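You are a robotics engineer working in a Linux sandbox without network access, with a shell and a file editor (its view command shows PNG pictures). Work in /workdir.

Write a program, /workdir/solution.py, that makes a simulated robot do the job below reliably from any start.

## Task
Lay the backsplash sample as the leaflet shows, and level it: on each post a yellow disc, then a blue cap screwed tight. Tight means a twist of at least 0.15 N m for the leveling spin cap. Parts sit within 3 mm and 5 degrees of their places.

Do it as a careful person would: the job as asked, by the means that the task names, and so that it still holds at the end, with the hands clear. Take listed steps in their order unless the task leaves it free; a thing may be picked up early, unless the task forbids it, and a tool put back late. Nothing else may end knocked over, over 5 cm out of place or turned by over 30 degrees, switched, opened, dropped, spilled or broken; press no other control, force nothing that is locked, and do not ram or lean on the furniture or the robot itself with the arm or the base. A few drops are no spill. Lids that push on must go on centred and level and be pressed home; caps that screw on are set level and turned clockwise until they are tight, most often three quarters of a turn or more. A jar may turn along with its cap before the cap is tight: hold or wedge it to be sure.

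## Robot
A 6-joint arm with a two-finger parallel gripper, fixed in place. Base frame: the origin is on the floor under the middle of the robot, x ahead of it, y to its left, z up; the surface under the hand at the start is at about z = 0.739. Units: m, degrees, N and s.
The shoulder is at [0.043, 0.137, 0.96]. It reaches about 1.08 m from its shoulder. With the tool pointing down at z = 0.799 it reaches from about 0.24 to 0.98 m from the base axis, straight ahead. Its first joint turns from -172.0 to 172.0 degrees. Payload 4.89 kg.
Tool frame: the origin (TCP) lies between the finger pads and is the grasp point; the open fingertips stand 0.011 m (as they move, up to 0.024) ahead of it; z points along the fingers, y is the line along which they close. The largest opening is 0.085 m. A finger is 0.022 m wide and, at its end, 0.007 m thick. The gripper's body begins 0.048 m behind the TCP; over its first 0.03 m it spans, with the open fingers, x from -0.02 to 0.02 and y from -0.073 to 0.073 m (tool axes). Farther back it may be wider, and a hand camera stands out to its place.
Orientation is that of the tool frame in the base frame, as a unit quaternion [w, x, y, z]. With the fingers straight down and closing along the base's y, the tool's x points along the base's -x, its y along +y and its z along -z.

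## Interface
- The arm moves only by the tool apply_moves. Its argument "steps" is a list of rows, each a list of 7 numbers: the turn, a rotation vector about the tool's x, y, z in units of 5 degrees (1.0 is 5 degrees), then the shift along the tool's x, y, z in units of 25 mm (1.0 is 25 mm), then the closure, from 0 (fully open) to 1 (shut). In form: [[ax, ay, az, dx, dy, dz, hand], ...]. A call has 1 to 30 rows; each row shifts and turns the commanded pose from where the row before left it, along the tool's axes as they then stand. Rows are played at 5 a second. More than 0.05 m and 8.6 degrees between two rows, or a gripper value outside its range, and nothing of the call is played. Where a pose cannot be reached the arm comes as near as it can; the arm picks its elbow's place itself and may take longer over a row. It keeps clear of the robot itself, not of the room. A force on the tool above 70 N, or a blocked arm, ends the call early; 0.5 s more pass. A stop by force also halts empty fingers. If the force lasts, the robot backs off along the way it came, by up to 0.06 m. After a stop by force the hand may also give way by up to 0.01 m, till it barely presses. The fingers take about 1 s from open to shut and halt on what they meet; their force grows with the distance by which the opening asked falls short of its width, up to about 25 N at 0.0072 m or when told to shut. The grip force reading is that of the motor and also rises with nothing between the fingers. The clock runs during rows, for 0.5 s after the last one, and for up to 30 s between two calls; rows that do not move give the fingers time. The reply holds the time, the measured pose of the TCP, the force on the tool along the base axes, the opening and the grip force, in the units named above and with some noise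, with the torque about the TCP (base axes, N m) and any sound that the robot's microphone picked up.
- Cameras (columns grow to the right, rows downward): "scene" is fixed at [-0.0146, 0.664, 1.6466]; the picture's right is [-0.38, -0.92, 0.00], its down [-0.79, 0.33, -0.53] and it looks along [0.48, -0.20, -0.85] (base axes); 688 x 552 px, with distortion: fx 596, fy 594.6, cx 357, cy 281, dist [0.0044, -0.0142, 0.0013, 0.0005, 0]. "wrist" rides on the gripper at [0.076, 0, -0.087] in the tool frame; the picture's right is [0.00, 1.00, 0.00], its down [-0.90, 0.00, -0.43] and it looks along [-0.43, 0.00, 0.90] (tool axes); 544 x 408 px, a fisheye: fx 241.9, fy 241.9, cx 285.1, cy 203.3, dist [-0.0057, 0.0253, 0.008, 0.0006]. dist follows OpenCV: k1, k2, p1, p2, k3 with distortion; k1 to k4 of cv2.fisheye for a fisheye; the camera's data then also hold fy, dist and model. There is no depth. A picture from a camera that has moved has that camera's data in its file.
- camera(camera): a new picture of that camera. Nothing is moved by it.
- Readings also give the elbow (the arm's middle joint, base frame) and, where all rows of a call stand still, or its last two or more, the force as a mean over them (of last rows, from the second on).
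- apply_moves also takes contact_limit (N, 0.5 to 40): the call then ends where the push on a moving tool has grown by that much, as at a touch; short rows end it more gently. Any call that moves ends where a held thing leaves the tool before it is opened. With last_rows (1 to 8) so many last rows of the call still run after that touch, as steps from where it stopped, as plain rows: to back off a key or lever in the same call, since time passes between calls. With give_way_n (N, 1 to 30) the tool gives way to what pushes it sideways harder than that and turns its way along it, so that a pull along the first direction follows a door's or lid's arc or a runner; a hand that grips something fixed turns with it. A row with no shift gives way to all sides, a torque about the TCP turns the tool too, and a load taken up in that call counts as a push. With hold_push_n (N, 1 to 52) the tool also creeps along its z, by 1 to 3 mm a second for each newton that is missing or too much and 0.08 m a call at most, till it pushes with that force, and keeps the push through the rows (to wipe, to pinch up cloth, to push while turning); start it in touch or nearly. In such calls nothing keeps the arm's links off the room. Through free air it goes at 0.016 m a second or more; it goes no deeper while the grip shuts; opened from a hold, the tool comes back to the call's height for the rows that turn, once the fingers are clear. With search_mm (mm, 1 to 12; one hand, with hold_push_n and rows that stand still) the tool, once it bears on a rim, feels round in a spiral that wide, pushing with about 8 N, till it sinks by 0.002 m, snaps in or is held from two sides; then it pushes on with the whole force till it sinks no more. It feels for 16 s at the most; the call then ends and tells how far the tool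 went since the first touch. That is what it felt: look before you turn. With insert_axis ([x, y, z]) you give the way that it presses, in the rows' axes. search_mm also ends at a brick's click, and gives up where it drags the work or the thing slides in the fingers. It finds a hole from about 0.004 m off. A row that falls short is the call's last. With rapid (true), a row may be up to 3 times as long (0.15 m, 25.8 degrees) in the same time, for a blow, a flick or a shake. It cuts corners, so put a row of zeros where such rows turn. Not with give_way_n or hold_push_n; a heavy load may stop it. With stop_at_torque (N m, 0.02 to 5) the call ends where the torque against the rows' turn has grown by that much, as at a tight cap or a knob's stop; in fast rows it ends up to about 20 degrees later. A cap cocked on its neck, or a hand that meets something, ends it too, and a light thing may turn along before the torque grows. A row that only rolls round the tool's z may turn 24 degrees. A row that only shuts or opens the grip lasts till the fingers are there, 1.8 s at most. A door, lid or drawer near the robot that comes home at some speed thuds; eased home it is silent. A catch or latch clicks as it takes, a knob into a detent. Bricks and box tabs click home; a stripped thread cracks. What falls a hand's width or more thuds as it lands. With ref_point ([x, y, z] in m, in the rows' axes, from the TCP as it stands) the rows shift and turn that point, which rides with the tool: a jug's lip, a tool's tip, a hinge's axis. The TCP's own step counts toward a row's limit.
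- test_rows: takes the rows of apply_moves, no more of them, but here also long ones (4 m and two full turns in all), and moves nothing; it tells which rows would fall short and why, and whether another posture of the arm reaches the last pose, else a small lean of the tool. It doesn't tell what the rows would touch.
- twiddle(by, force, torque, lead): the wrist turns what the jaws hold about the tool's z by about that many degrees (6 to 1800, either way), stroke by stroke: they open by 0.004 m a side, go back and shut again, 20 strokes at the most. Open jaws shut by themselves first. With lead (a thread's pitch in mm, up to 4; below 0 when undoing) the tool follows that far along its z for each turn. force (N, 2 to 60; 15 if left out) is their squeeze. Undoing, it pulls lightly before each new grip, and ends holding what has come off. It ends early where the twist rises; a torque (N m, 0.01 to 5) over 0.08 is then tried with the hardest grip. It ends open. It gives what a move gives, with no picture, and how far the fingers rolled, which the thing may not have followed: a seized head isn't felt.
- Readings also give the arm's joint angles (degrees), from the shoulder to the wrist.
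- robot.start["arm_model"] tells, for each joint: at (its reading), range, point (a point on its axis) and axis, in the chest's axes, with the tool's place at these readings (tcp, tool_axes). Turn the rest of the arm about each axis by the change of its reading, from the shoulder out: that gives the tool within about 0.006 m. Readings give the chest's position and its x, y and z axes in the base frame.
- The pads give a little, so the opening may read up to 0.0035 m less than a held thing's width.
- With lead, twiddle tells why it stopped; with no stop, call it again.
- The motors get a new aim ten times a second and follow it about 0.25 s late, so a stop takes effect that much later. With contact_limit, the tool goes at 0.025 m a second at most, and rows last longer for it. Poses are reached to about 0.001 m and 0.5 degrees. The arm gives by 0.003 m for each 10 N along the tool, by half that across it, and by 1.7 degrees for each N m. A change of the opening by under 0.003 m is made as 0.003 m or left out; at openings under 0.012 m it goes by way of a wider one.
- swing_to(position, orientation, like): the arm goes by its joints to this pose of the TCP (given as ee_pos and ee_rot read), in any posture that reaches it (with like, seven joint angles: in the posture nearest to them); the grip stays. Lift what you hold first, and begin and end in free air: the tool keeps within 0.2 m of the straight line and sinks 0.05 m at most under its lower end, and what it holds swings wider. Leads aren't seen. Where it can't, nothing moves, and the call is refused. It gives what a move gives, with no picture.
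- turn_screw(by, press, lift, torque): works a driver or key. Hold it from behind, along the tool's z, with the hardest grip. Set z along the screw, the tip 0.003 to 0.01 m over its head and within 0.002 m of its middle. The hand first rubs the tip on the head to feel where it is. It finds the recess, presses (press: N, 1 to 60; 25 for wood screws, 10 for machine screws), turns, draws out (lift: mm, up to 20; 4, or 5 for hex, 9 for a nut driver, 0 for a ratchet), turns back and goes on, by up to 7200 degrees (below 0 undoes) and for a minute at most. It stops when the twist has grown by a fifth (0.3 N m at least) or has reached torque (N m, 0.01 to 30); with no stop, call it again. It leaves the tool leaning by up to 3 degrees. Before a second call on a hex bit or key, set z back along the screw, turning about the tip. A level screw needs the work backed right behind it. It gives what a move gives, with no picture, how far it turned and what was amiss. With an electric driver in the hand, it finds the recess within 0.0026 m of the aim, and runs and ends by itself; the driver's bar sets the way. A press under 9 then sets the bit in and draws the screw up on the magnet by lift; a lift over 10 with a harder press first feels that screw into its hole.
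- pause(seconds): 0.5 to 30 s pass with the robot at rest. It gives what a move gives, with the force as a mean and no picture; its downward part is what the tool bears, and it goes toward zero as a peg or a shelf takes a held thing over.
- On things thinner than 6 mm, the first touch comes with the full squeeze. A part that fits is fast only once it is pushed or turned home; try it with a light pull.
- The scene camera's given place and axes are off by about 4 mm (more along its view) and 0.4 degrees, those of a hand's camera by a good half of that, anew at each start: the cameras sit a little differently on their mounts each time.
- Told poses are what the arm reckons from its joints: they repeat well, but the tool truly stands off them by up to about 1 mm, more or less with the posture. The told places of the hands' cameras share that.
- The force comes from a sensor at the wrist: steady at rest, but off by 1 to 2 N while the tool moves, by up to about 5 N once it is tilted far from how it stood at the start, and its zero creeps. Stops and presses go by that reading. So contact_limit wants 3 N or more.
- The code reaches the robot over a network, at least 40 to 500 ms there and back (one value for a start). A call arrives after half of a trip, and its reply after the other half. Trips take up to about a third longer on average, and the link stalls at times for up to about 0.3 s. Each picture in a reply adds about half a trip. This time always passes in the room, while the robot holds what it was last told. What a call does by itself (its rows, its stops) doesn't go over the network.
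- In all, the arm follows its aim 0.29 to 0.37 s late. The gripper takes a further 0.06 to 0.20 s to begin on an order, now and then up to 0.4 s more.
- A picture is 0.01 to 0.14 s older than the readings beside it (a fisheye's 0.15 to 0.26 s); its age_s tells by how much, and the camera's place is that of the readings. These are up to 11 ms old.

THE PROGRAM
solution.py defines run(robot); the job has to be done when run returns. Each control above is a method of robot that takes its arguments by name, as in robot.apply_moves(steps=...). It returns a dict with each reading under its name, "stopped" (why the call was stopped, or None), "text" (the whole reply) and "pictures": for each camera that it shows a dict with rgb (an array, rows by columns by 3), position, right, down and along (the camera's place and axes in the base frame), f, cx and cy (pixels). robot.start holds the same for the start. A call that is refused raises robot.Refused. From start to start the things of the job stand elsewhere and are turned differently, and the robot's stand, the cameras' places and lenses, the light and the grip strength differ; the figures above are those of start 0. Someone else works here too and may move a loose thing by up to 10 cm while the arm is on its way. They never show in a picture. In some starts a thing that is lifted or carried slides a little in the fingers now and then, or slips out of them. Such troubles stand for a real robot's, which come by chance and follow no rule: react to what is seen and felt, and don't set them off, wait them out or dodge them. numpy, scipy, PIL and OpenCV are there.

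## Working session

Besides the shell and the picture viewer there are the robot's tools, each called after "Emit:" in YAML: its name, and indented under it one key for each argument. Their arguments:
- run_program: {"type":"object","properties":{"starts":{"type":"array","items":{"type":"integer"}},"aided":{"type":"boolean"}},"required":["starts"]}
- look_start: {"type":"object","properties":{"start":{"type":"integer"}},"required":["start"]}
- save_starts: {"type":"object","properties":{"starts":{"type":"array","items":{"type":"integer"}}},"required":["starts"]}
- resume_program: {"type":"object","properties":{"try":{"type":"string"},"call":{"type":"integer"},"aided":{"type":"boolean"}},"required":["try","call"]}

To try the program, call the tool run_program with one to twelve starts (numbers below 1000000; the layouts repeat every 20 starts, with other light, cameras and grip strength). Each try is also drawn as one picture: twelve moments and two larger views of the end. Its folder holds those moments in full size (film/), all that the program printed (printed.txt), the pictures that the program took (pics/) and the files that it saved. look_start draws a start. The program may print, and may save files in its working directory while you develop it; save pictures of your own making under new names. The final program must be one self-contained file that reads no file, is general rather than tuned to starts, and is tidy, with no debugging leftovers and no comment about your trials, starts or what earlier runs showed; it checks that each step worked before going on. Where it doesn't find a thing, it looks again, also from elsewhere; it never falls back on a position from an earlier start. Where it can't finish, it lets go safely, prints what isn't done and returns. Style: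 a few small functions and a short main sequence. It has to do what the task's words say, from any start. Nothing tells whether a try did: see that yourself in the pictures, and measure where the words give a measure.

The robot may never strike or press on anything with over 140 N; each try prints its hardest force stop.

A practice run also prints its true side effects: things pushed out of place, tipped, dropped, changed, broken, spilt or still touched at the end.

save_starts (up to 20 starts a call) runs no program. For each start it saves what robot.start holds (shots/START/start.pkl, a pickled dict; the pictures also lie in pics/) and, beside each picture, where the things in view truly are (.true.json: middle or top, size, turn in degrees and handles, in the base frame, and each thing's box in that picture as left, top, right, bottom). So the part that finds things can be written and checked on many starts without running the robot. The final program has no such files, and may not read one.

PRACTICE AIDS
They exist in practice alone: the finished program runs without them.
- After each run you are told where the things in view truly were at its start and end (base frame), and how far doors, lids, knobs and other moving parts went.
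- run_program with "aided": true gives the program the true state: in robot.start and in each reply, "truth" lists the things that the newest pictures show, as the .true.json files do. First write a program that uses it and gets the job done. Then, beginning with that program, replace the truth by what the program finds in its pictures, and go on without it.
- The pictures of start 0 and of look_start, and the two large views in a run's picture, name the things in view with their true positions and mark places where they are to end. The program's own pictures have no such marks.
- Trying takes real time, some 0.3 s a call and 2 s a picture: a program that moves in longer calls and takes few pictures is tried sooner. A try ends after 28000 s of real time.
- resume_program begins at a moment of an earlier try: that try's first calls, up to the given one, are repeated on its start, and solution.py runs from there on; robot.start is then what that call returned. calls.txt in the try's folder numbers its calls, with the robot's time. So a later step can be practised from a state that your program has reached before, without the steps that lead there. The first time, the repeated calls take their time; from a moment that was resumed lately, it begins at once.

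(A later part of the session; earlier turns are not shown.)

View /workdir/tmp/m0.png

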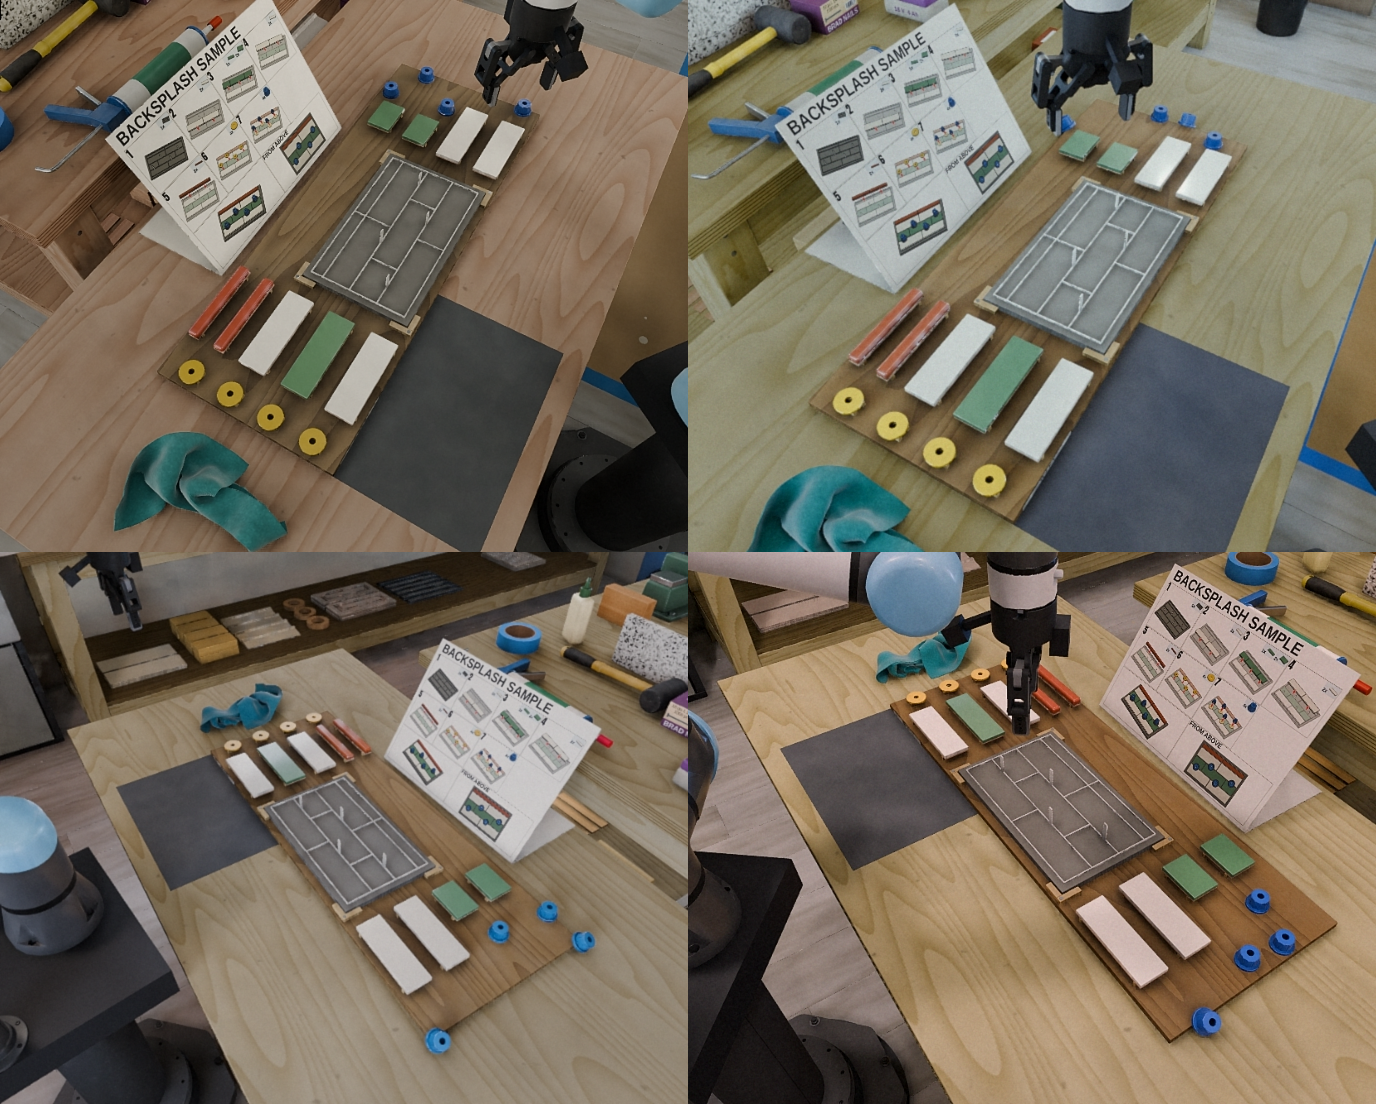

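View /workdir/tmp/m4.png

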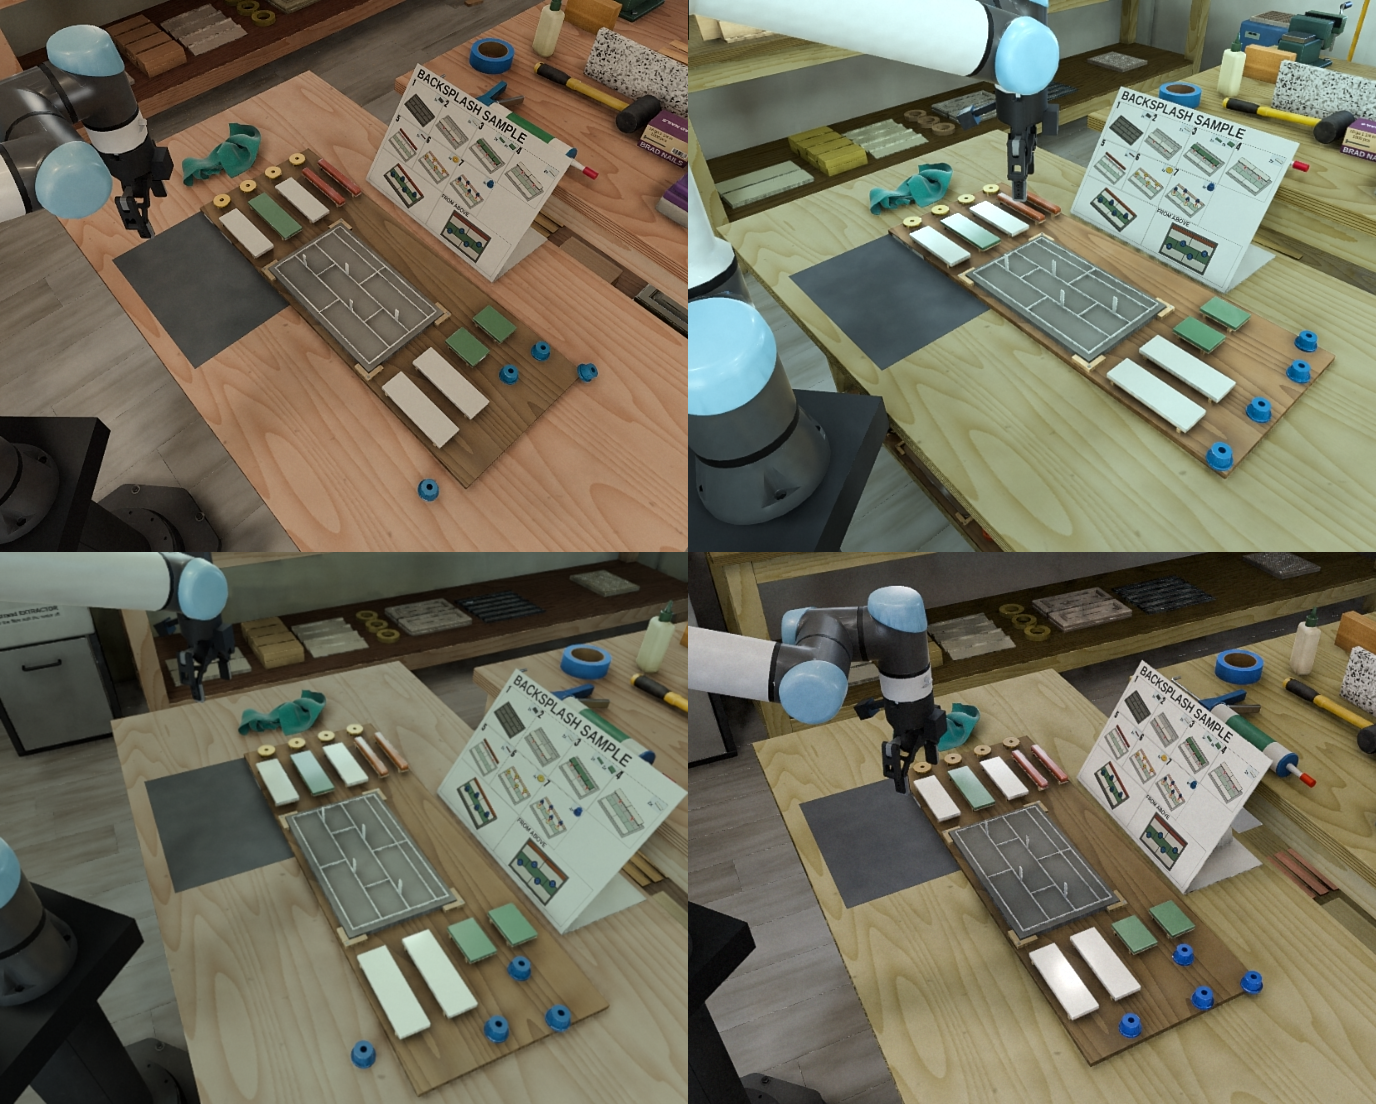

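View /workdir/tmp/m8.png

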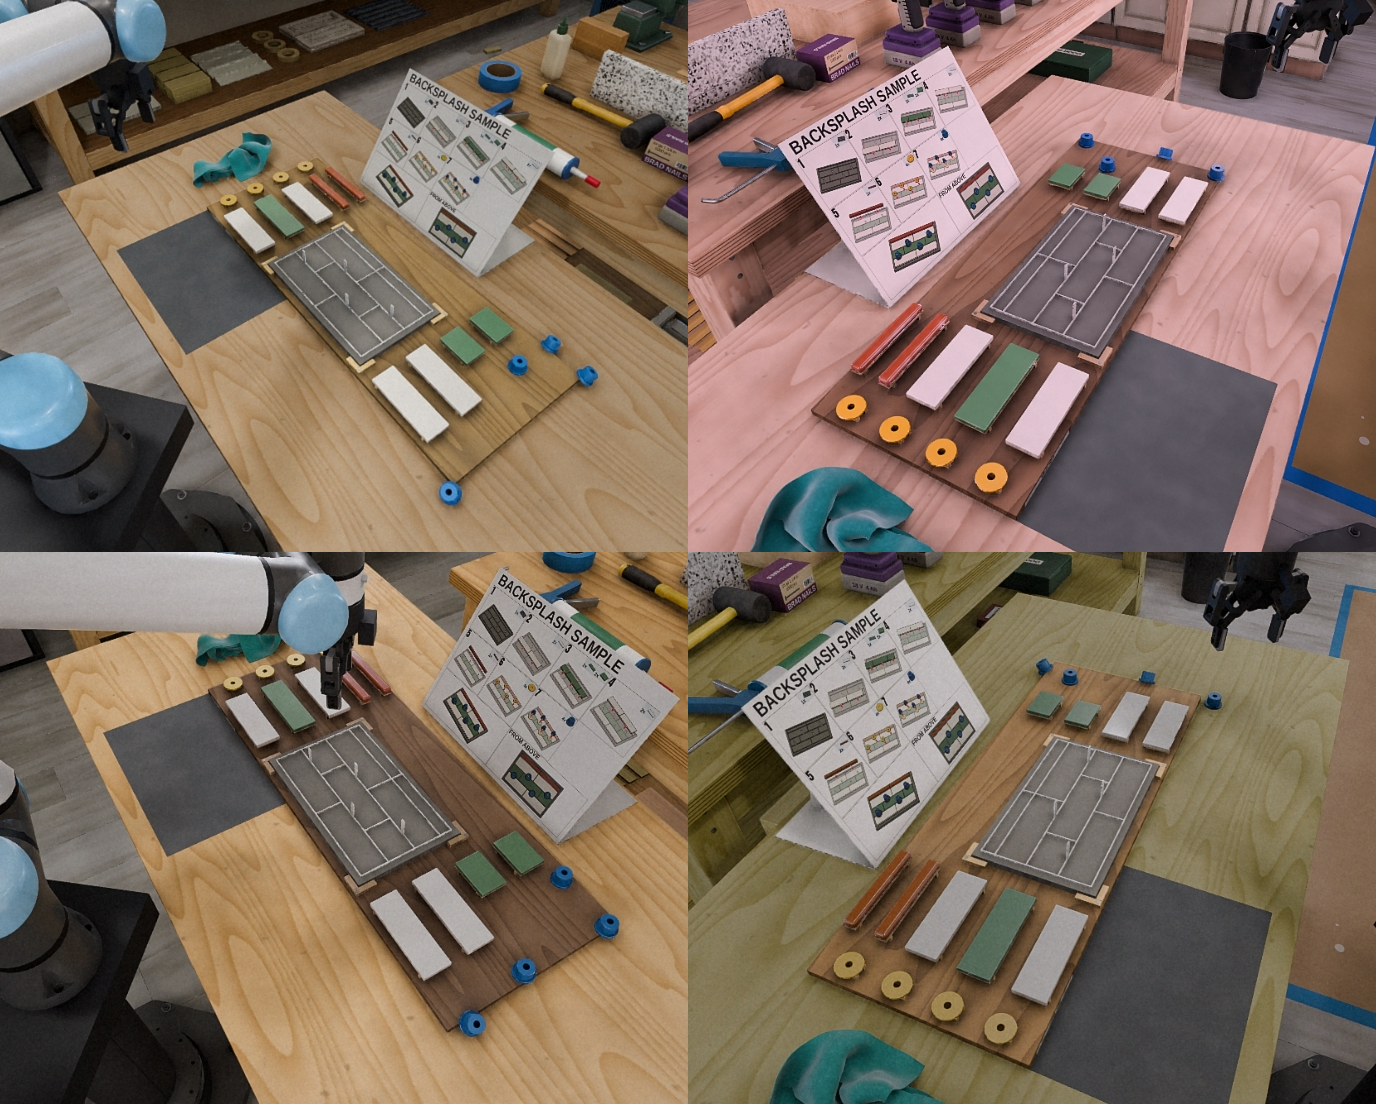

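View /workdir/tmp/m12.png

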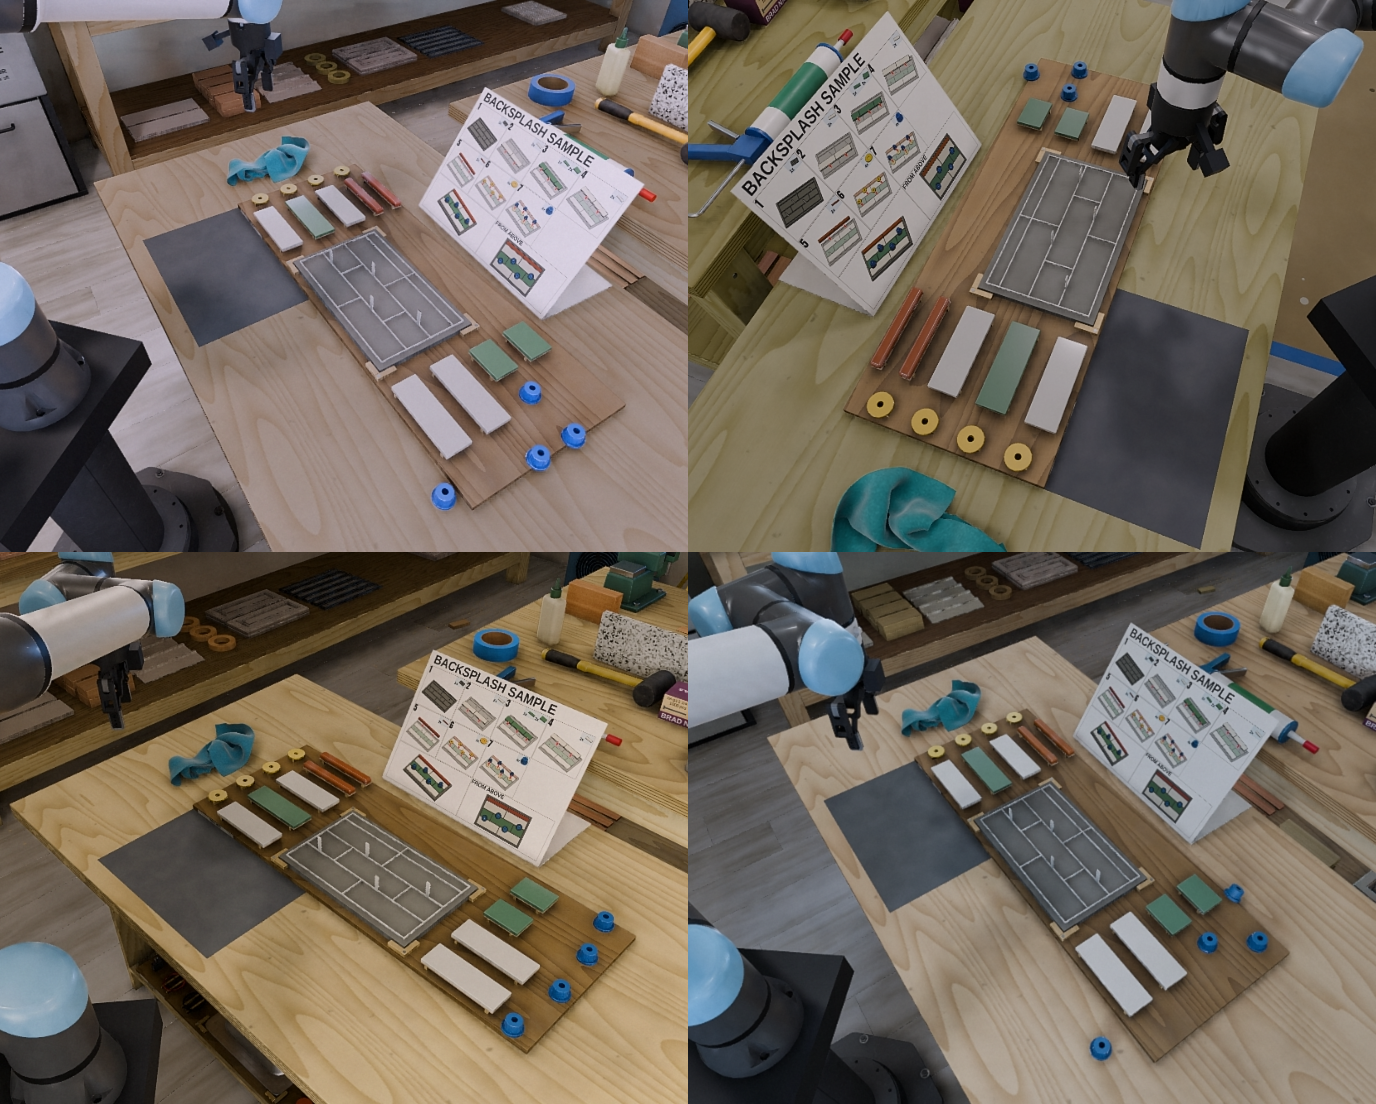

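View /workdir/tmp/m16.png

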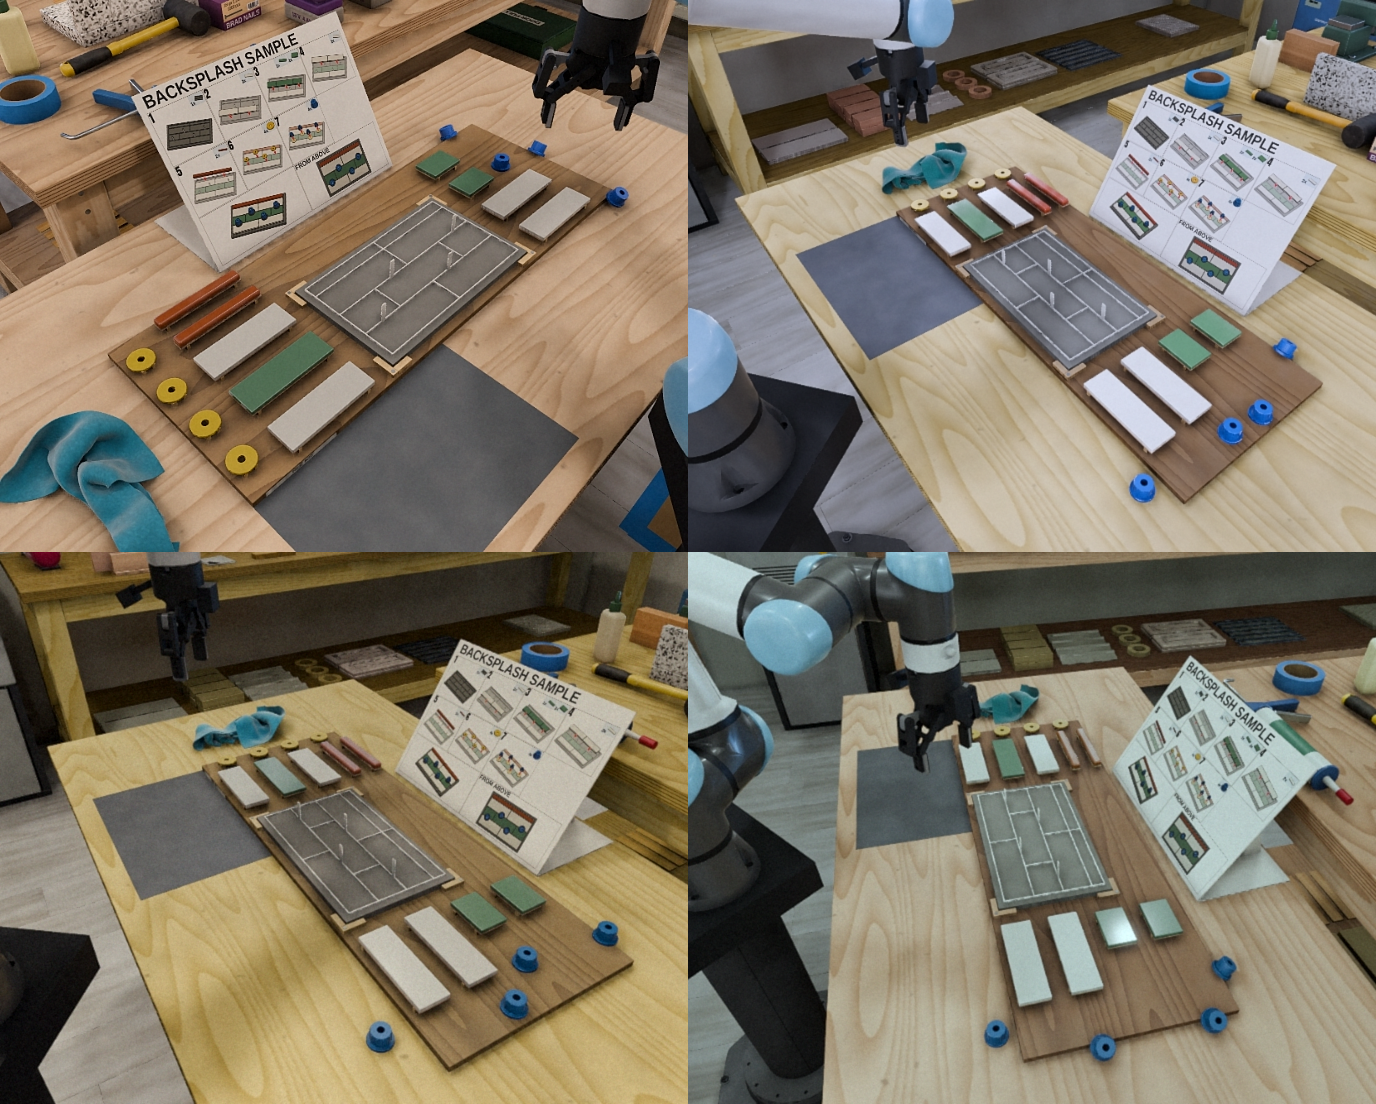

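```bash
cd /workdir; cat > tmp/an.py <<'E'
import json,pickle,numpy as np
np.set_printoptions(precision=3,suppress=True,linewidth=200)
for s in range(20):
    T={}
    for c in ('scene','wrist'):
        j=json.load(open(f'shots/{s}/pics/000_{c}.true.json'))
        for t in j['things']: T[(t['name'],tuple(t['centre']))]=t
    T=list(T.values())
    d=pickle.load(open(f'shots/{s}/start.pkl','rb'))
    g=[t for t in T if t['name']=='slim green tile'][0]
    h=[t for t in T if t['name']=='green half tile']
    a=np.radians(g['yaw']); R=np.array([[np.cos(a),np.sin(a),0],[-np.sin(a),np.cos(a),0],[0,0,1]])
    print(s,'green',g['centre'],g['yaw'],'ee',d['ee_pos'],d['ee_rot'],d['joint angles'], 'chest',d['chest position'],len(T), set(t['name'] for t in T)-{'slim white tile','green half tile','slim green tile','brown liner tile','glaze shield disc','leveling spin cap'})
    for t in sorted(T,key=lambda t:t['name']):
        if s<2 or 'cap' in t['name']:
            print('    ',t['name'],R@(np.array(t['centre'])-g['centre']),t['yaw']-g['yaw'],t['tilt'],t['size'],'r=%.3f'%np.hypot(*t['centre'][:2]), {k:v for k,v in t.items() if k not in('name','centre','size','yaw','tilt','box','foot_top_z')} or '')
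E
python3 tmp/an.py
```

```text
0 green [0.375, 0.57, 0.764] -52.0 ee [0.5265, 0.1915, 1.0576] [0.0, 0.0, 1.0, 0.0] [6.9, 0.5, 0.0, 102.1, 102.6, 90.0, 6.9] chest [-0.0, 0.0, 0.9601] 16 set()
     brown liner tile [-0.001  0.145  0.002] 0.0 0 [0.15, 0.02, 0.015] r=0.821 
     brown liner tile [-0.001  0.195  0.002] 0.0 0 [0.15, 0.02, 0.015] r=0.870 
     glaze shield disc [-0.125 -0.065 -0.003] 0.0 0 [0.04, 0.04, 0.004] r=0.675 
     glaze shield disc [-0.125  0.01  -0.003] 0.0 0 [0.04, 0.04, 0.004] r=0.741 
     glaze shield disc [-0.125  0.085 -0.003] 0.0 0 [0.04, 0.04, 0.004] r=0.808 
     glaze shield disc [-0.125  0.16  -0.003] 0.0 0 [0.04, 0.04, 0.004] r=0.876 
     green half tile [0.529 0.081 0.   ] 0.0 0 [0.074, 0.05, 0.01] r=0.791 
     green half tile [0.529 0.161 0.   ] 0.0 0 [0.074, 0.05, 0.01] r=0.865 
     leveling spin cap [ 0.7   -0.076 -0.002] 186.0 0 [0.036, 0.036, 0.022] r=0.747 
     leveling spin cap [ 0.691  0.147 -0.002] 16.0 0 [0.036, 0.036, 0.022] r=0.923 
     leveling spin cap [ 0.608  0.192 -0.002] 40.0 0 [0.036, 0.036, 0.022] r=0.925 
     slim green tile [0. 0. 0.] 0.0 0 [0.15, 0.05, 0.01] r=0.682 
     slim white tile [-0.   -0.08  0.  ] 0.0 0 [0.15, 0.05, 0.01] r=0.607 
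     slim white tile [ 0.56  -0.079  0.   ] 0.0 0 [0.15, 0.05, 0.01] r=0.663 
     slim white tile [-0.001  0.08   0.   ] 0.0 0 [0.15, 0.05, 0.01] r=0.759 
     slim white tile [0.56  0.002 0.   ] 0.0 0 [0.15, 0.05, 0.01] r=0.733 
1 green [0.401, 0.521, 0.757] -50.0 ee [0.5454, 0.3415, 1.0473] [0.0, 0.0, 1.0, 0.0] [22.1, 13.0, 0.0, 89.5, 102.4, 89.9, 22.1] chest [0.0001, -0.0001, 0.96] 16 set()
     brown liner tile [0.001 0.144 0.003] 0.0 0 [0.15, 0.02, 0.015] r=0.799 
     brown liner tile [0.001 0.195 0.003] 0.0 0 [0.15, 0.02, 0.015] r=0.848 
     glaze shield disc [-0.125 -0.065 -0.003] 0.0 0 [0.04, 0.04, 0.004] r=0.636 
     glaze shield disc [-0.124  0.01  -0.003] 0.0 0 [0.04, 0.04, 0.004] r=0.705 
     glaze shield disc [-0.125  0.085 -0.003] 0.0 0 [0.04, 0.04, 0.004] r=0.774 
     glaze shield disc [-0.124  0.16  -0.003] 0.0 0 [0.04, 0.04, 0.004] r=0.845 
     green half tile [0.531 0.077 0.   ] 0.0 0 [0.074, 0.05, 0.01] r=0.818 
     green half tile [0.531 0.157 0.   ] 0.0 0 [0.074, 0.05, 0.01] r=0.889 
     leveling spin cap [ 0.676 -0.058 -0.002] 29.0 0 [0.036, 0.036, 0.022] r=0.792 
     leveling spin cap [ 0.589  0.221 -0.005] -82.0 35 [0.036, 0.036, 0.022] r=0.972 
     leveling spin cap [ 0.71   0.068 -0.002] 212.0 0 [0.036, 0.036, 0.022] r=0.909 
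     slim green tile [0. 0. 0.] 0.0 0 [0.15, 0.05, 0.01] r=0.657 
     slim white tile [ 0.001 -0.08   0.   ] 0.0 0 [0.15, 0.05, 0.01] r=0.579 
     slim white tile [ 0.56  -0.082  0.   ] 0.0 0 [0.15, 0.05, 0.01] r=0.699 
     slim white tile [0.001 0.08  0.   ] 0.0 0 [0.15, 0.05, 0.01] r=0.736 
     slim white tile [ 0.56  -0.003  0.   ] 0.0 0 [0.15, 0.05, 0.01] r=0.764 
2 green [0.612, 0.149, 0.768] -97.0 ee [0.4394, 0.4083, 1.075] [0.0, 0.0, 1.0, 0.0] [33.2, 7.3, 0.0, 92.1, 99.5, 90.0, 33.3] chest [-0.0, 0.0001, 0.96] 16 set()
     leveling spin cap [ 0.721 -0.104 -0.006] 162.0 32 [0.036, 0.036, 0.022] r=0.696 
     leveling spin cap [ 0.623  0.107 -0.002] -15.0 0 [0.036, 0.036, 0.022] r=0.803 
     leveling spin cap [ 0.637  0.211 -0.002] 168.0 0 [0.036, 0.036, 0.022] r=0.901 
3 green [0.364, 0.549, 0.757] -51.0 ee [0.5071, 0.2265, 1.0361] [0.0, 0.0, 1.0, 0.0] [11.4, 0.8, 0.0, 105.0, 105.8, 90.0, 11.4] chest [-0.0001, 0.0001, 0.9601] 16 set()
     leveling spin cap [ 0.72  -0.056 -0.006] -27.0 33 [0.036, 0.036, 0.022] r=0.775 
     leveling spin cap [ 0.681  0.057 -0.002] 19.0 0 [0.036, 0.036, 0.022] r=0.839 
     leveling spin cap [ 0.619  0.142 -0.002] 135.0 0 [0.036, 0.036, 0.022] r=0.878 
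4 green [0.417, 0.638, 0.767] -49.0 ee [0.2822, 0.3759, 1.0577] [0.0, -0.001, 1.0, 0.0] [41.6, -9.2, 0.0, 111.0, 101.8, 90.0, 41.5] chest [0.0, 0.0002, 0.96] 16 set()
     leveling spin cap [ 0.67  -0.16  -0.014] 35.0 0 [0.036, 0.036, 0.022] r=0.736 
     leveling spin cap [ 0.621  0.103 -0.002] 77.0 0 [0.036, 0.036, 0.022] r=0.933 
     leveling spin cap [ 0.628  0.189 -0.002] -53.0 0 [0.036, 0.036, 0.022] r=1.014 
5 green [0.176, 0.637, 0.759] -40.0 ee [0.3287, 0.4221, 0.999] [0.0, 0.0, 1.0, 0.0] [42.0, 2.3, 0.0, 109.2, 111.5, 90.0, 41.9] chest [-0.0, -0.0001, 0.9599] 16 set()
     leveling spin cap [ 0.689 -0.104 -0.002] 27.0 0 [0.036, 0.036, 0.022] r=0.647 
     leveling spin cap [ 0.685  0.007 -0.002] 0.0 0 [0.036, 0.036, 0.022] r=0.733 
     leveling spin cap [ 0.689  0.124 -0.002] -113.0 0 [0.036, 0.036, 0.022] r=0.835 
6 green [0.25, 0.626, 0.773] -45.0 ee [0.0998, 0.5312, 1.0042] [-0.001, 0.0, 1.0, -0.001] [71.1, 6.5, 0.0, 103.8, 110.2, 90.0, 71.1] chest [0.0001, -0.0001, 0.96] 16 set()
     leveling spin cap [ 0.628 -0.154 -0.014] 95.0 0 [0.036, 0.036, 0.022] r=0.590 
     leveling spin cap [ 0.676  0.037 -0.002] 189.0 0 [0.036, 0.036, 0.022] r=0.774 
     leveling spin cap [ 0.605  0.127 -0.002] 74.0 0 [0.036, 0.036, 0.022] r=0.819 
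7 green [0.313, 0.668, 0.765] -39.0 ee [0.4029, 0.3448, 1.0434] [0.0, 0.0, 1.0, 0.0] [29.2, -1.6, 0.0, 106.2, 104.6, 90.0, 29.2] chest [0.0001, -0.0001, 0.9603] 16 set()
     leveling spin cap [ 0.685 -0.026 -0.002] 108.0 0 [0.036, 0.036, 0.022] r=0.857 
     leveling spin cap [ 0.606  0.134 -0.002] 28.0 0 [0.036, 0.036, 0.022] r=0.952 
     leveling spin cap [ 0.695  0.108 -0.002] -27.0 0 [0.036, 0.036, 0.022] r=0.973 
8 green [0.137, 0.66, 0.759] -39.0 ee [-0.021, 0.4653, 1.0903] [0.0, 0.0, 1.0, 0.001] [83.4, -4.9, 0.0, 102.4, 97.7, 90.0, 83.4] chest [-0.0001, -0.0002, 0.96] 16 set()
     leveling spin cap [ 0.717 -0.128 -0.008] -44.0 23 [0.036, 0.036, 0.022] r=0.624 
     leveling spin cap [ 0.622  0.139 -0.002] -82.0 0 [0.036, 0.036, 0.022] r=0.802 
     leveling spin cap [ 0.715  0.226 -0.006] 142.0 32 [0.036, 0.036, 0.022] r=0.920 
9 green [0.351, 0.702, 0.755] -49.0 ee [0.5923, 0.0939, 1.0414] [-0.001, 0.0, 1.0, 0.0] [-4.4, 6.0, 0.0, 98.6, 104.6, 90.0, -4.4] chest [-0.0, 0.0002, 0.96] 16 set()
     leveling spin cap [ 0.691 -0.105 -0.002] 220.0 0 [0.036, 0.036, 0.022] r=0.734 
     leveling spin cap [ 0.614  0.107 -0.002] 2.0 0 [0.036, 0.036, 0.022] r=0.890 
     leveling spin cap [ 0.686  0.191 -0.002] 193.0 0 [0.036, 0.036, 0.022] r=0.995 
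10 green [0.268, 0.618, 0.769] -50.0 ee [0.4175, 0.4204, 1.008] [0.0, 0.0, 1.0, 0.0] [35.6, 8.9, 0.0, 100.5, 109.3, 90.0, 35.5] chest [-0.0001, -0.0, 0.9601] 16 set()
     leveling spin cap [ 0.722 -0.076 -0.007] -116.0 27 [0.036, 0.036, 0.022] r=0.674 
     leveling spin cap [ 0.697  0.036 -0.002] 87.0 0 [0.036, 0.036, 0.022] r=0.752 
     leveling spin cap [ 0.705  0.196 -0.002] 70.0 0 [0.036, 0.036, 0.022] r=0.895 
11 green [0.277, 0.669, 0.771] -40.0 ee [0.5181, 0.2178, 1.0242] [0.0, 0.001, 1.0, 0.0] [10.1, 2.1, 0.0, 105.5, 107.7, 90.0, 10.2] chest [-0.0003, 0.0, 0.96] 16 set()
     leveling spin cap [ 0.704 -0.14  -0.014] 80.0 0 [0.036, 0.036, 0.022] r=0.734 
     leveling spin cap [ 0.72   0.006 -0.006] 199.0 35 [0.036, 0.036, 0.022] r=0.858 
     leveling spin cap [ 0.648  0.155 -0.002] 172.0 0 [0.036, 0.036, 0.022] r=0.949 
12 green [0.305, 0.584, 0.759] -43.0 ee [0.2111, 0.603, 1.0306] [0.0, 0.0, 1.0, 0.0] [63.5, 17.3, 0.0, 86.5, 103.8, 90.0, 63.5] chest [0.0001, -0.0002, 0.9601] 16 set()
     leveling spin cap [ 0.674 -0.133 -0.014] -6.0 0 [0.036, 0.036, 0.022] r=0.708 
     leveling spin cap [ 0.705  0.022 -0.002] 128.0 0 [0.036, 0.036, 0.022] r=0.844 
     leveling spin cap [ 0.612  0.094 -0.002] -77.0 0 [0.036, 0.036, 0.022] r=0.850 
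13 green [0.271, 0.632, 0.77] -45.0 ee [0.3646, 0.3414, 0.9981] [0.0, 0.001, 1.0, 0.001] [31.2, -3.7, 0.0, 115.3, 111.6, 89.9, 31.3] chest [0.0, 0.0, 0.9601] 16 set()
     leveling spin cap [ 0.664 -0.156 -0.014] 182.0 0 [0.036, 0.036, 0.022] r=0.632 
     leveling spin cap [ 0.689  0.123 -0.002] 108.0 0 [0.036, 0.036, 0.022] r=0.876 
     leveling spin cap [ 0.645  0.218 -0.002] 85.0 0 [0.036, 0.036, 0.022] r=0.941 
14 green [0.36, 0.64, 0.757] -51.0 ee [0.099, 0.5784, 1.044] [0.0, 0.0, 1.0, 0.0] [72.8, 11.2, 0.0, 92.2, 103.4, 90.0, 72.8] chest [-0.0002, 0.0, 0.9601] 16 set()
     leveling spin cap [ 0.67  -0.096 -0.002] 78.0 0 [0.036, 0.036, 0.022] r=0.709 
     leveling spin cap [ 0.686  0.012 -0.002] 0.0 0 [0.036, 0.036, 0.022] r=0.809 
     leveling spin cap [ 0.674  0.111 -0.002] -92.0 0 [0.036, 0.036, 0.022] r=0.891 
15 green [0.331, 0.631, 0.768] -50.0 ee [0.1819, 0.4226, 1.062] [0.0, 0.001, 1.0, 0.0] [56.2, -8.9, 0.0, 110.1, 101.2, 90.0, 56.2] chest [0.0001, 0.0002, 0.96] 16 set()
     leveling spin cap [ 0.642 -0.177 -0.014] 190.0 0 [0.036, 0.036, 0.022] r=0.609 
     leveling spin cap [ 0.613  0.096 -0.002] -70.0 0 [0.036, 0.036, 0.022] r=0.830 
     leveling spin cap [ 0.665  0.172 -0.002] 211.0 0 [0.036, 0.036, 0.022] r=0.920 
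16 green [0.179, 0.629, 0.766] -40.0 ee [0.4205, 0.2429, 1.0339] [0.0, 0.0, 1.0, 0.0] [16.0, -8.8, 0.0, 114.1, 105.4, 90.0, 16.0] chest [0.0001, -0.0001, 0.96] 16 set()
     leveling spin cap [ 0.692 -0.132 -0.008] 201.0 23 [0.036, 0.036, 0.022] r=0.629 
     leveling spin cap [ 0.639  0.223 -0.006] 22.0 34 [0.036, 0.036, 0.022] r=0.900 
     leveling spin cap [ 0.624  0.079 -0.002] -91.0 0 [0.036, 0.036, 0.022] r=0.764 
17 green [0.164, 0.646, 0.759] -38.0 ee [0.097, 0.56, 1.0073] [0.0, 0.0, 1.0, 0.0] [72.4, 10.1, 0.0, 99.1, 109.3, 90.0, 72.4] chest [-0.0001, 0.0001, 0.9602] 16 set()
     leveling spin cap [ 0.659 -0.149 -0.014] -121.0 0 [0.036, 0.036, 0.022] r=0.605 
     leveling spin cap [ 0.687  0.076 -0.002] 29.0 0 [0.036, 0.036, 0.022] r=0.803 
     leveling spin cap [ 0.631  0.222 -0.006] 100.0 32 [0.036, 0.036, 0.022] r=0.907 
18 green [0.301, 0.65, 0.762] -51.0 ee [0.2177, 0.4853, 1.0548] [0.0, 0.0, 1.0, 0.0] [56.8, 1.4, 0.0, 101.5, 102.9, 90.0, 56.8] chest [0.0002, -0.0001, 0.9599] 16 set()
     leveling spin cap [ 0.628 -0.165 -0.014] 54.0 0 [0.036, 0.036, 0.022] r=0.571 
     leveling spin cap [ 0.684  0.004 -0.002] 0.0 0 [0.036, 0.036, 0.022] r=0.745 
     leveling spin cap [ 0.635  0.072 -0.002] 135.0 0 [0.036, 0.036, 0.022] r=0.783 
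19 green [0.181, 0.628, 0.76] -39.0 ee [0.3399, 0.306, 1.0079] [-0.002, 0.0, 1.0, 0.0] [28.7, -10.5, 0.0, 119.5, 108.9, 90.0, 28.7] chest [0.0, 0.0001, 0.9599] 16 set()
     leveling spin cap [ 0.662 -0.139 -0.014] -97.0 0 [0.036, 0.036, 0.022] r=0.617 
     leveling spin cap [ 0.721  0.004 -0.007] 16.0 28 [0.036, 0.036, 0.022] r=0.765 
     leveling spin cap [ 0.719  0.174 -0.006] 103.0 31 [0.036, 0.036, 0.022] r=0.904 
```

```bash
cd /workdir; python3 -c "
import pickle,cv2,numpy as np
np.set_printoptions(precision=4,suppress=True,linewidth=200)
for s in range(20):
    d=pickle.load(open(f'shots/{s}/start.pkl','rb'))
    w=d['pictures']['wrist'];c=d['pictures']['scene']
    print(s,w['position']-d['ee_pos'],w['along'],w['f'],w['cx'],w['cy'],w['rgb'].shape,w['model'],c['position'],c['f'])
im=pickle.load(open('shots/16/start.pkl','rb'))['pictures']['scene']['rgb']
cv2.imwrite('tmp/a.png',cv2.resize(im[0:290,120:410,::-1],None,fx=4,fy=4,interpolation=cv2.INTER_CUBIC))
"
```

```text
0 [-0.075  -0.0007  0.0866] [ 0.4305 -0.0017 -0.9025] 241.9 285.1 203.3 (408, 544, 3) fisheye [-0.0146  0.664   1.6466] 596.0
1 [-0.0751 -0.0007  0.0867] [ 0.4302  0.0001 -0.9027] 241.9 285.1 203.3 (408, 544, 3) fisheye [-0.0953  0.6377  1.5162] 661.3
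2 [-0.0751 -0.0005  0.0866] [ 0.4303 -0.0006 -0.9027] 241.9 285.1 203.3 (408, 544, 3) fisheye [ 0.0822 -0.7607  1.5785] 563.3
3 [-0.0753 -0.0005  0.0866] [ 0.4285 -0.0017 -0.9035] 241.9 285.1 203.3 (408, 544, 3) fisheye [ 0.586  -0.4494  1.5392] 638.3
4 [-0.075  -0.0008  0.0867] [ 0.43   -0.002  -0.9028] 241.9 285.1 203.3 (408, 544, 3) fisheye [ 0.6218 -0.2353  1.7083] 547.3
5 [-0.0752 -0.0008  0.0867] [ 0.4303  0.0014 -0.9027] 241.9 285.1 203.3 (408, 544, 3) fisheye [ 0.4562 -0.3969  1.424 ] 572.6
6 [-0.0748 -0.0006  0.0868] [ 0.4297 -0.0014 -0.903 ] 241.9 285.1 203.3 (408, 544, 3) fisheye [ 0.712  -0.2839  1.5396] 570.7
7 [-0.0748 -0.0006  0.0866] [ 0.4295 -0.0017 -0.9031] 241.9 285.1 203.3 (408, 544, 3) fisheye [ 0.9746 -0.4929  1.7621] 754.2
8 [-0.0751 -0.0005  0.0863] [ 0.4309  0.0033 -0.9024] 241.9 285.1 203.3 (408, 544, 3) fisheye [ 0.5531 -0.2405  1.6292] 546.8
9 [-0.075  -0.0007  0.0864] [ 0.4301  0.0007 -0.9028] 241.9 285.1 203.3 (408, 544, 3) fisheye [-0.1855  0.8351  1.4522] 622.5
10 [-0.075  -0.0004  0.0865] [ 0.4302  0.0003 -0.9027] 241.9 285.1 203.3 (408, 544, 3) fisheye [ 0.5671 -0.3143  1.6259] 626.0
11 [-0.075  -0.0005  0.0865] [ 0.4307 -0.0001 -0.9025] 241.9 285.1 203.3 (408, 544, 3) fisheye [-0.2275  0.7549  1.4999] 634.0
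12 [-0.0751 -0.0006  0.0864] [ 0.4296 -0.0002 -0.903 ] 241.9 285.1 203.3 (408, 544, 3) fisheye [ 0.6898 -0.3527  1.5426] 555.3
13 [-0.0752 -0.0005  0.0867] [ 0.4301  0.0021 -0.9028] 241.9 285.1 203.3 (408, 544, 3) fisheye [-0.081   0.7299  1.6594] 603.2
14 [-0.0751 -0.0008  0.0869] [ 0.4291 -0.0007 -0.9033] 241.9 285.1 203.3 (408, 544, 3) fisheye [ 0.3919 -0.6135  1.7324] 754.2
15 [-0.075  -0.0006  0.0866] [ 0.4309 -0.0002 -0.9025] 241.9 285.1 203.3 (408, 544, 3) fisheye [ 0.5425 -0.2486  1.636 ] 529.2
16 [-0.0753 -0.0005  0.0866] [ 0.4302  0.0007 -0.9028] 241.9 285.1 203.3 (408, 544, 3) fisheye [-0.3817  0.4857  1.5071] 666.1
17 [-0.0753 -0.0008  0.0865] [ 0.43    0.0007 -0.9029] 241.9 285.1 203.3 (408, 544, 3) fisheye [ 0.5526 -0.2966  1.4816] 568.8
18 [-0.075  -0.0005  0.0867] [ 0.4303 -0.0004 -0.9026] 241.9 285.1 203.3 (408, 544, 3) fisheye [ 0.5979 -0.4177  1.3965] 614.2
19 [-0.0748 -0.0005  0.0868] [ 0.4271 -0.0005 -0.9042] 241.9 285.1 203.3 (408, 544, 3) fisheye [ 0.9097 -0.1742  1.5021] 559.1
```

View /workdir/tmp/a.png

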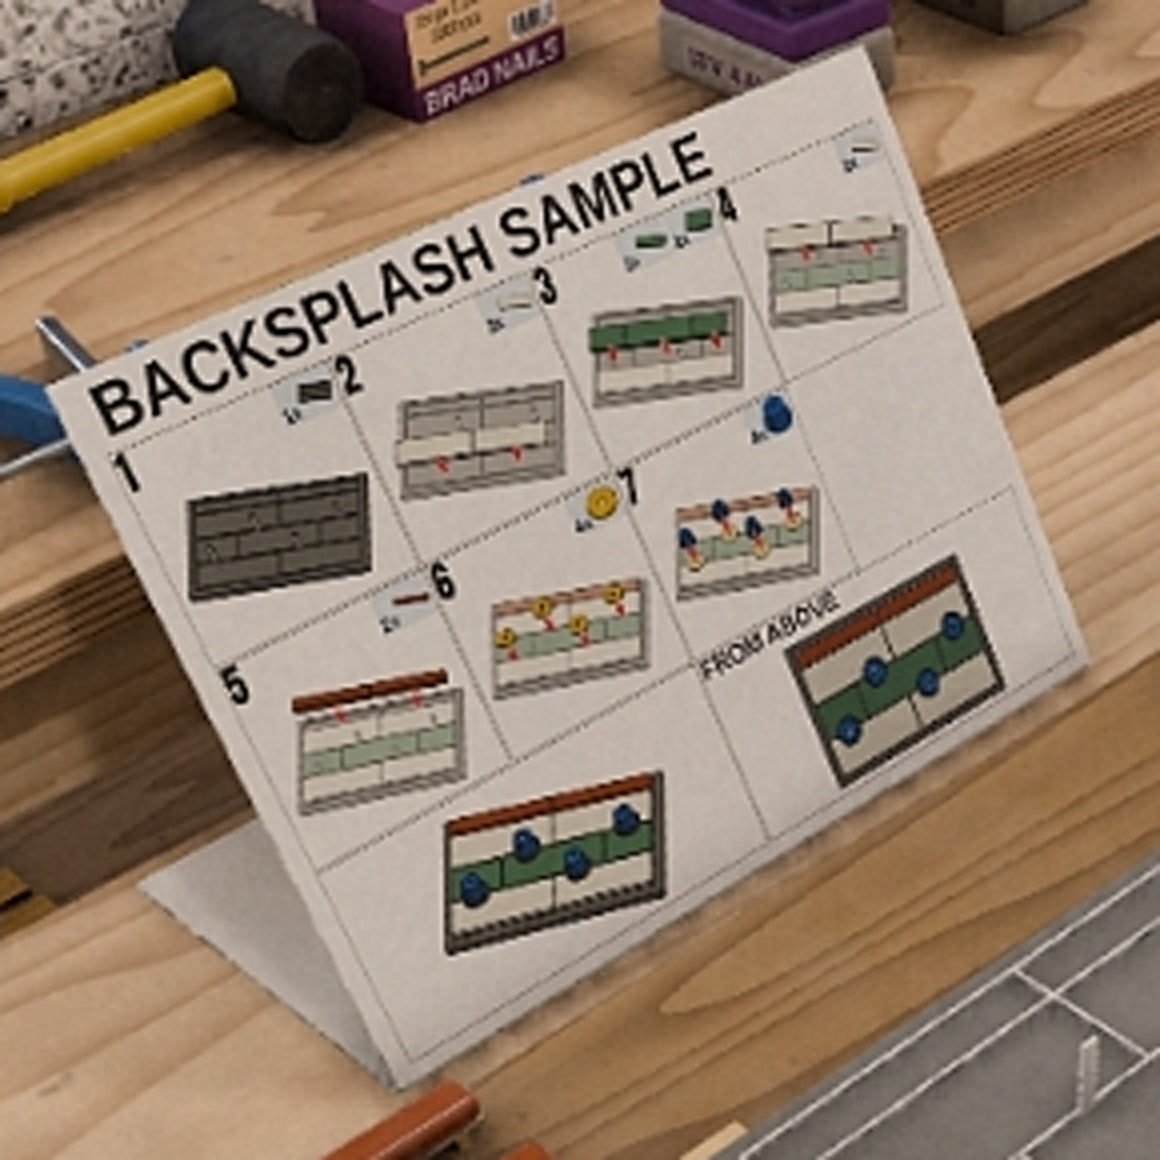

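```bash
cd /workdir; mkdir -p dev; cat > dev/base0.py <<'E'
import numpy as np, cv2, pickle
from scipy.spatial.transform import Rotation as Rot
np.set_printoptions(precision=4,suppress=True,linewidth=200)
def rotof(r):
    w,x,y,z=r['ee_rot']; return Rot.from_quat([x,y,z,w]).as_matrix()
def down(yaw,pitch=0,roll=0):
    return Rot.from_euler('z',yaw,degrees=True).as_matrix()@np.diag([-1.,1,-1])@Rot.from_euler('yx',[pitch,roll],degrees=True).as_matrix()
class Arm:
    def __init__(s,robot):
        s.robot=robot; s.r=robot.start; s.sync(); s.hand=max(0,1-s.r['opening']/0.085); s.log=[]
    def sync(s):
        s.p=np.array(s.r['ee_pos']); s.R=rotof(s.r)
    def rows(s,p,R,step,turn):
        rv=Rot.from_matrix(s.R.T@R).as_rotvec(degrees=True)
        n=max(1,int(np.ceil(max(np.linalg.norm(p-s.p)/step,np.linalg.norm(rv)/turn))))
        out=[];Rc=s.R.copy();dR=Rot.from_rotvec(rv/n,degrees=True).as_matrix()
        for i in range(n):
            out.append([*(rv/n/5),*(Rc.T@(p-s.p)/n/0.025),s.hand]); Rc=Rc@dR
        return [[float(v) for v in r] for r in out]
    def go(s,p=None,R=None,opening=None,step=0.045,turn=8,rest=0,say=True,**kw):
        p=s.p if p is None else np.array(p,float); R=s.R if R is None else R
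        if opening is not None: s.hand=float(np.clip(1-opening/0.085,0,1))
        rows=s.rows(p,R,step,turn)+[[0,0,0,0,0,0,s.hand]]*rest
        for i in range(0,len(rows),30):
            s.r=s.robot.apply_moves(steps=rows[i:i+30],**kw)
            if s.r['stopped']: break
        s.p,s.R=p,R
        if say: print('go t=%.1f'%s.r['clock'],p,'err',(np.array(s.r['ee_pos'])-p)*1000,Rot.from_matrix(R.T@rotof(s.r)).as_rotvec(degrees=True),'F',s.r['contact_force'],s.r['ft_torque'],'open',s.r['opening'],s.r['finger_force'],s.r['stopped'],list(s.r['pictures']))
        if s.r['stopped']: s.sync()
        return s.r
    def pic(s,cam='wrist',tag=''):
        r=s.robot.camera(camera=cam); r=dict(r); r['tag']=tag; r['last']={k:v for k,v in s.r.items() if k!='pictures'}; s.log.append(r); return r
    def save(s): pickle.dump(s.log,open('log.pkl','wb'))
E
cat > dev/e1.py <<'E'
def run(robot):
    a=Arm(robot)
    g=[t for t in robot.start['truth'] if t['name']=='slim green tile'][0]
    yaw=g['yaw']; P=Rot.from_euler('z',yaw,degrees=True).as_matrix(); o=np.array(g['centre'])
    W=lambda x,y,z:o+P@np.array([x,y,z])
    r=a.go(W(.28,0,.2),down(yaw)); print(r['text']); print(r.keys())
    r=a.pic(); print(r['text']); print(r.keys())
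    for q in [(.28,0,.08),(.2,0,.06),(0,0,.06),(-.125,0.01,.04),(0,.145,.05)]:
        a.go(W(*q[:2],.1),rest=0);a.go(W(*q),rest=2); r=a.pic(); print([(t['name'],t['centre']) if 'tile' in t['name'] or 'disc' in t['name'] else t for t in r['truth']])
    a.go(W(.28,0,.15))
    a.go(W(.28,0.0,.08),down(yaw+90),rest=2); a.pic()
    a.go(W(.28,0.0,.15),rest=0)
    a.go(W(.28,0.13,.15),down(yaw+90,-25),rest=2); r=a.pic(); print(r['truth']); a.pic('scene')
    a.go(W(.28,0.0,.15),down(yaw),rest=0)
    a.go(W(.65,0.1,.15),down(yaw),rest=2); r=a.pic(); print(r['truth'])
    a.go(W(.69,0.147,.05),down(yaw),rest=2); r=a.pic(); print(r['truth'])
    for op in (.06,.05,.04,.03,.02,.01,0):
        a.go(opening=op,rest=3)
        if op in (.05,.02,0): a.pic()
    a.save()
E
cat dev/base0.py dev/e1.py > solution.py
```

```text
(no output)
```

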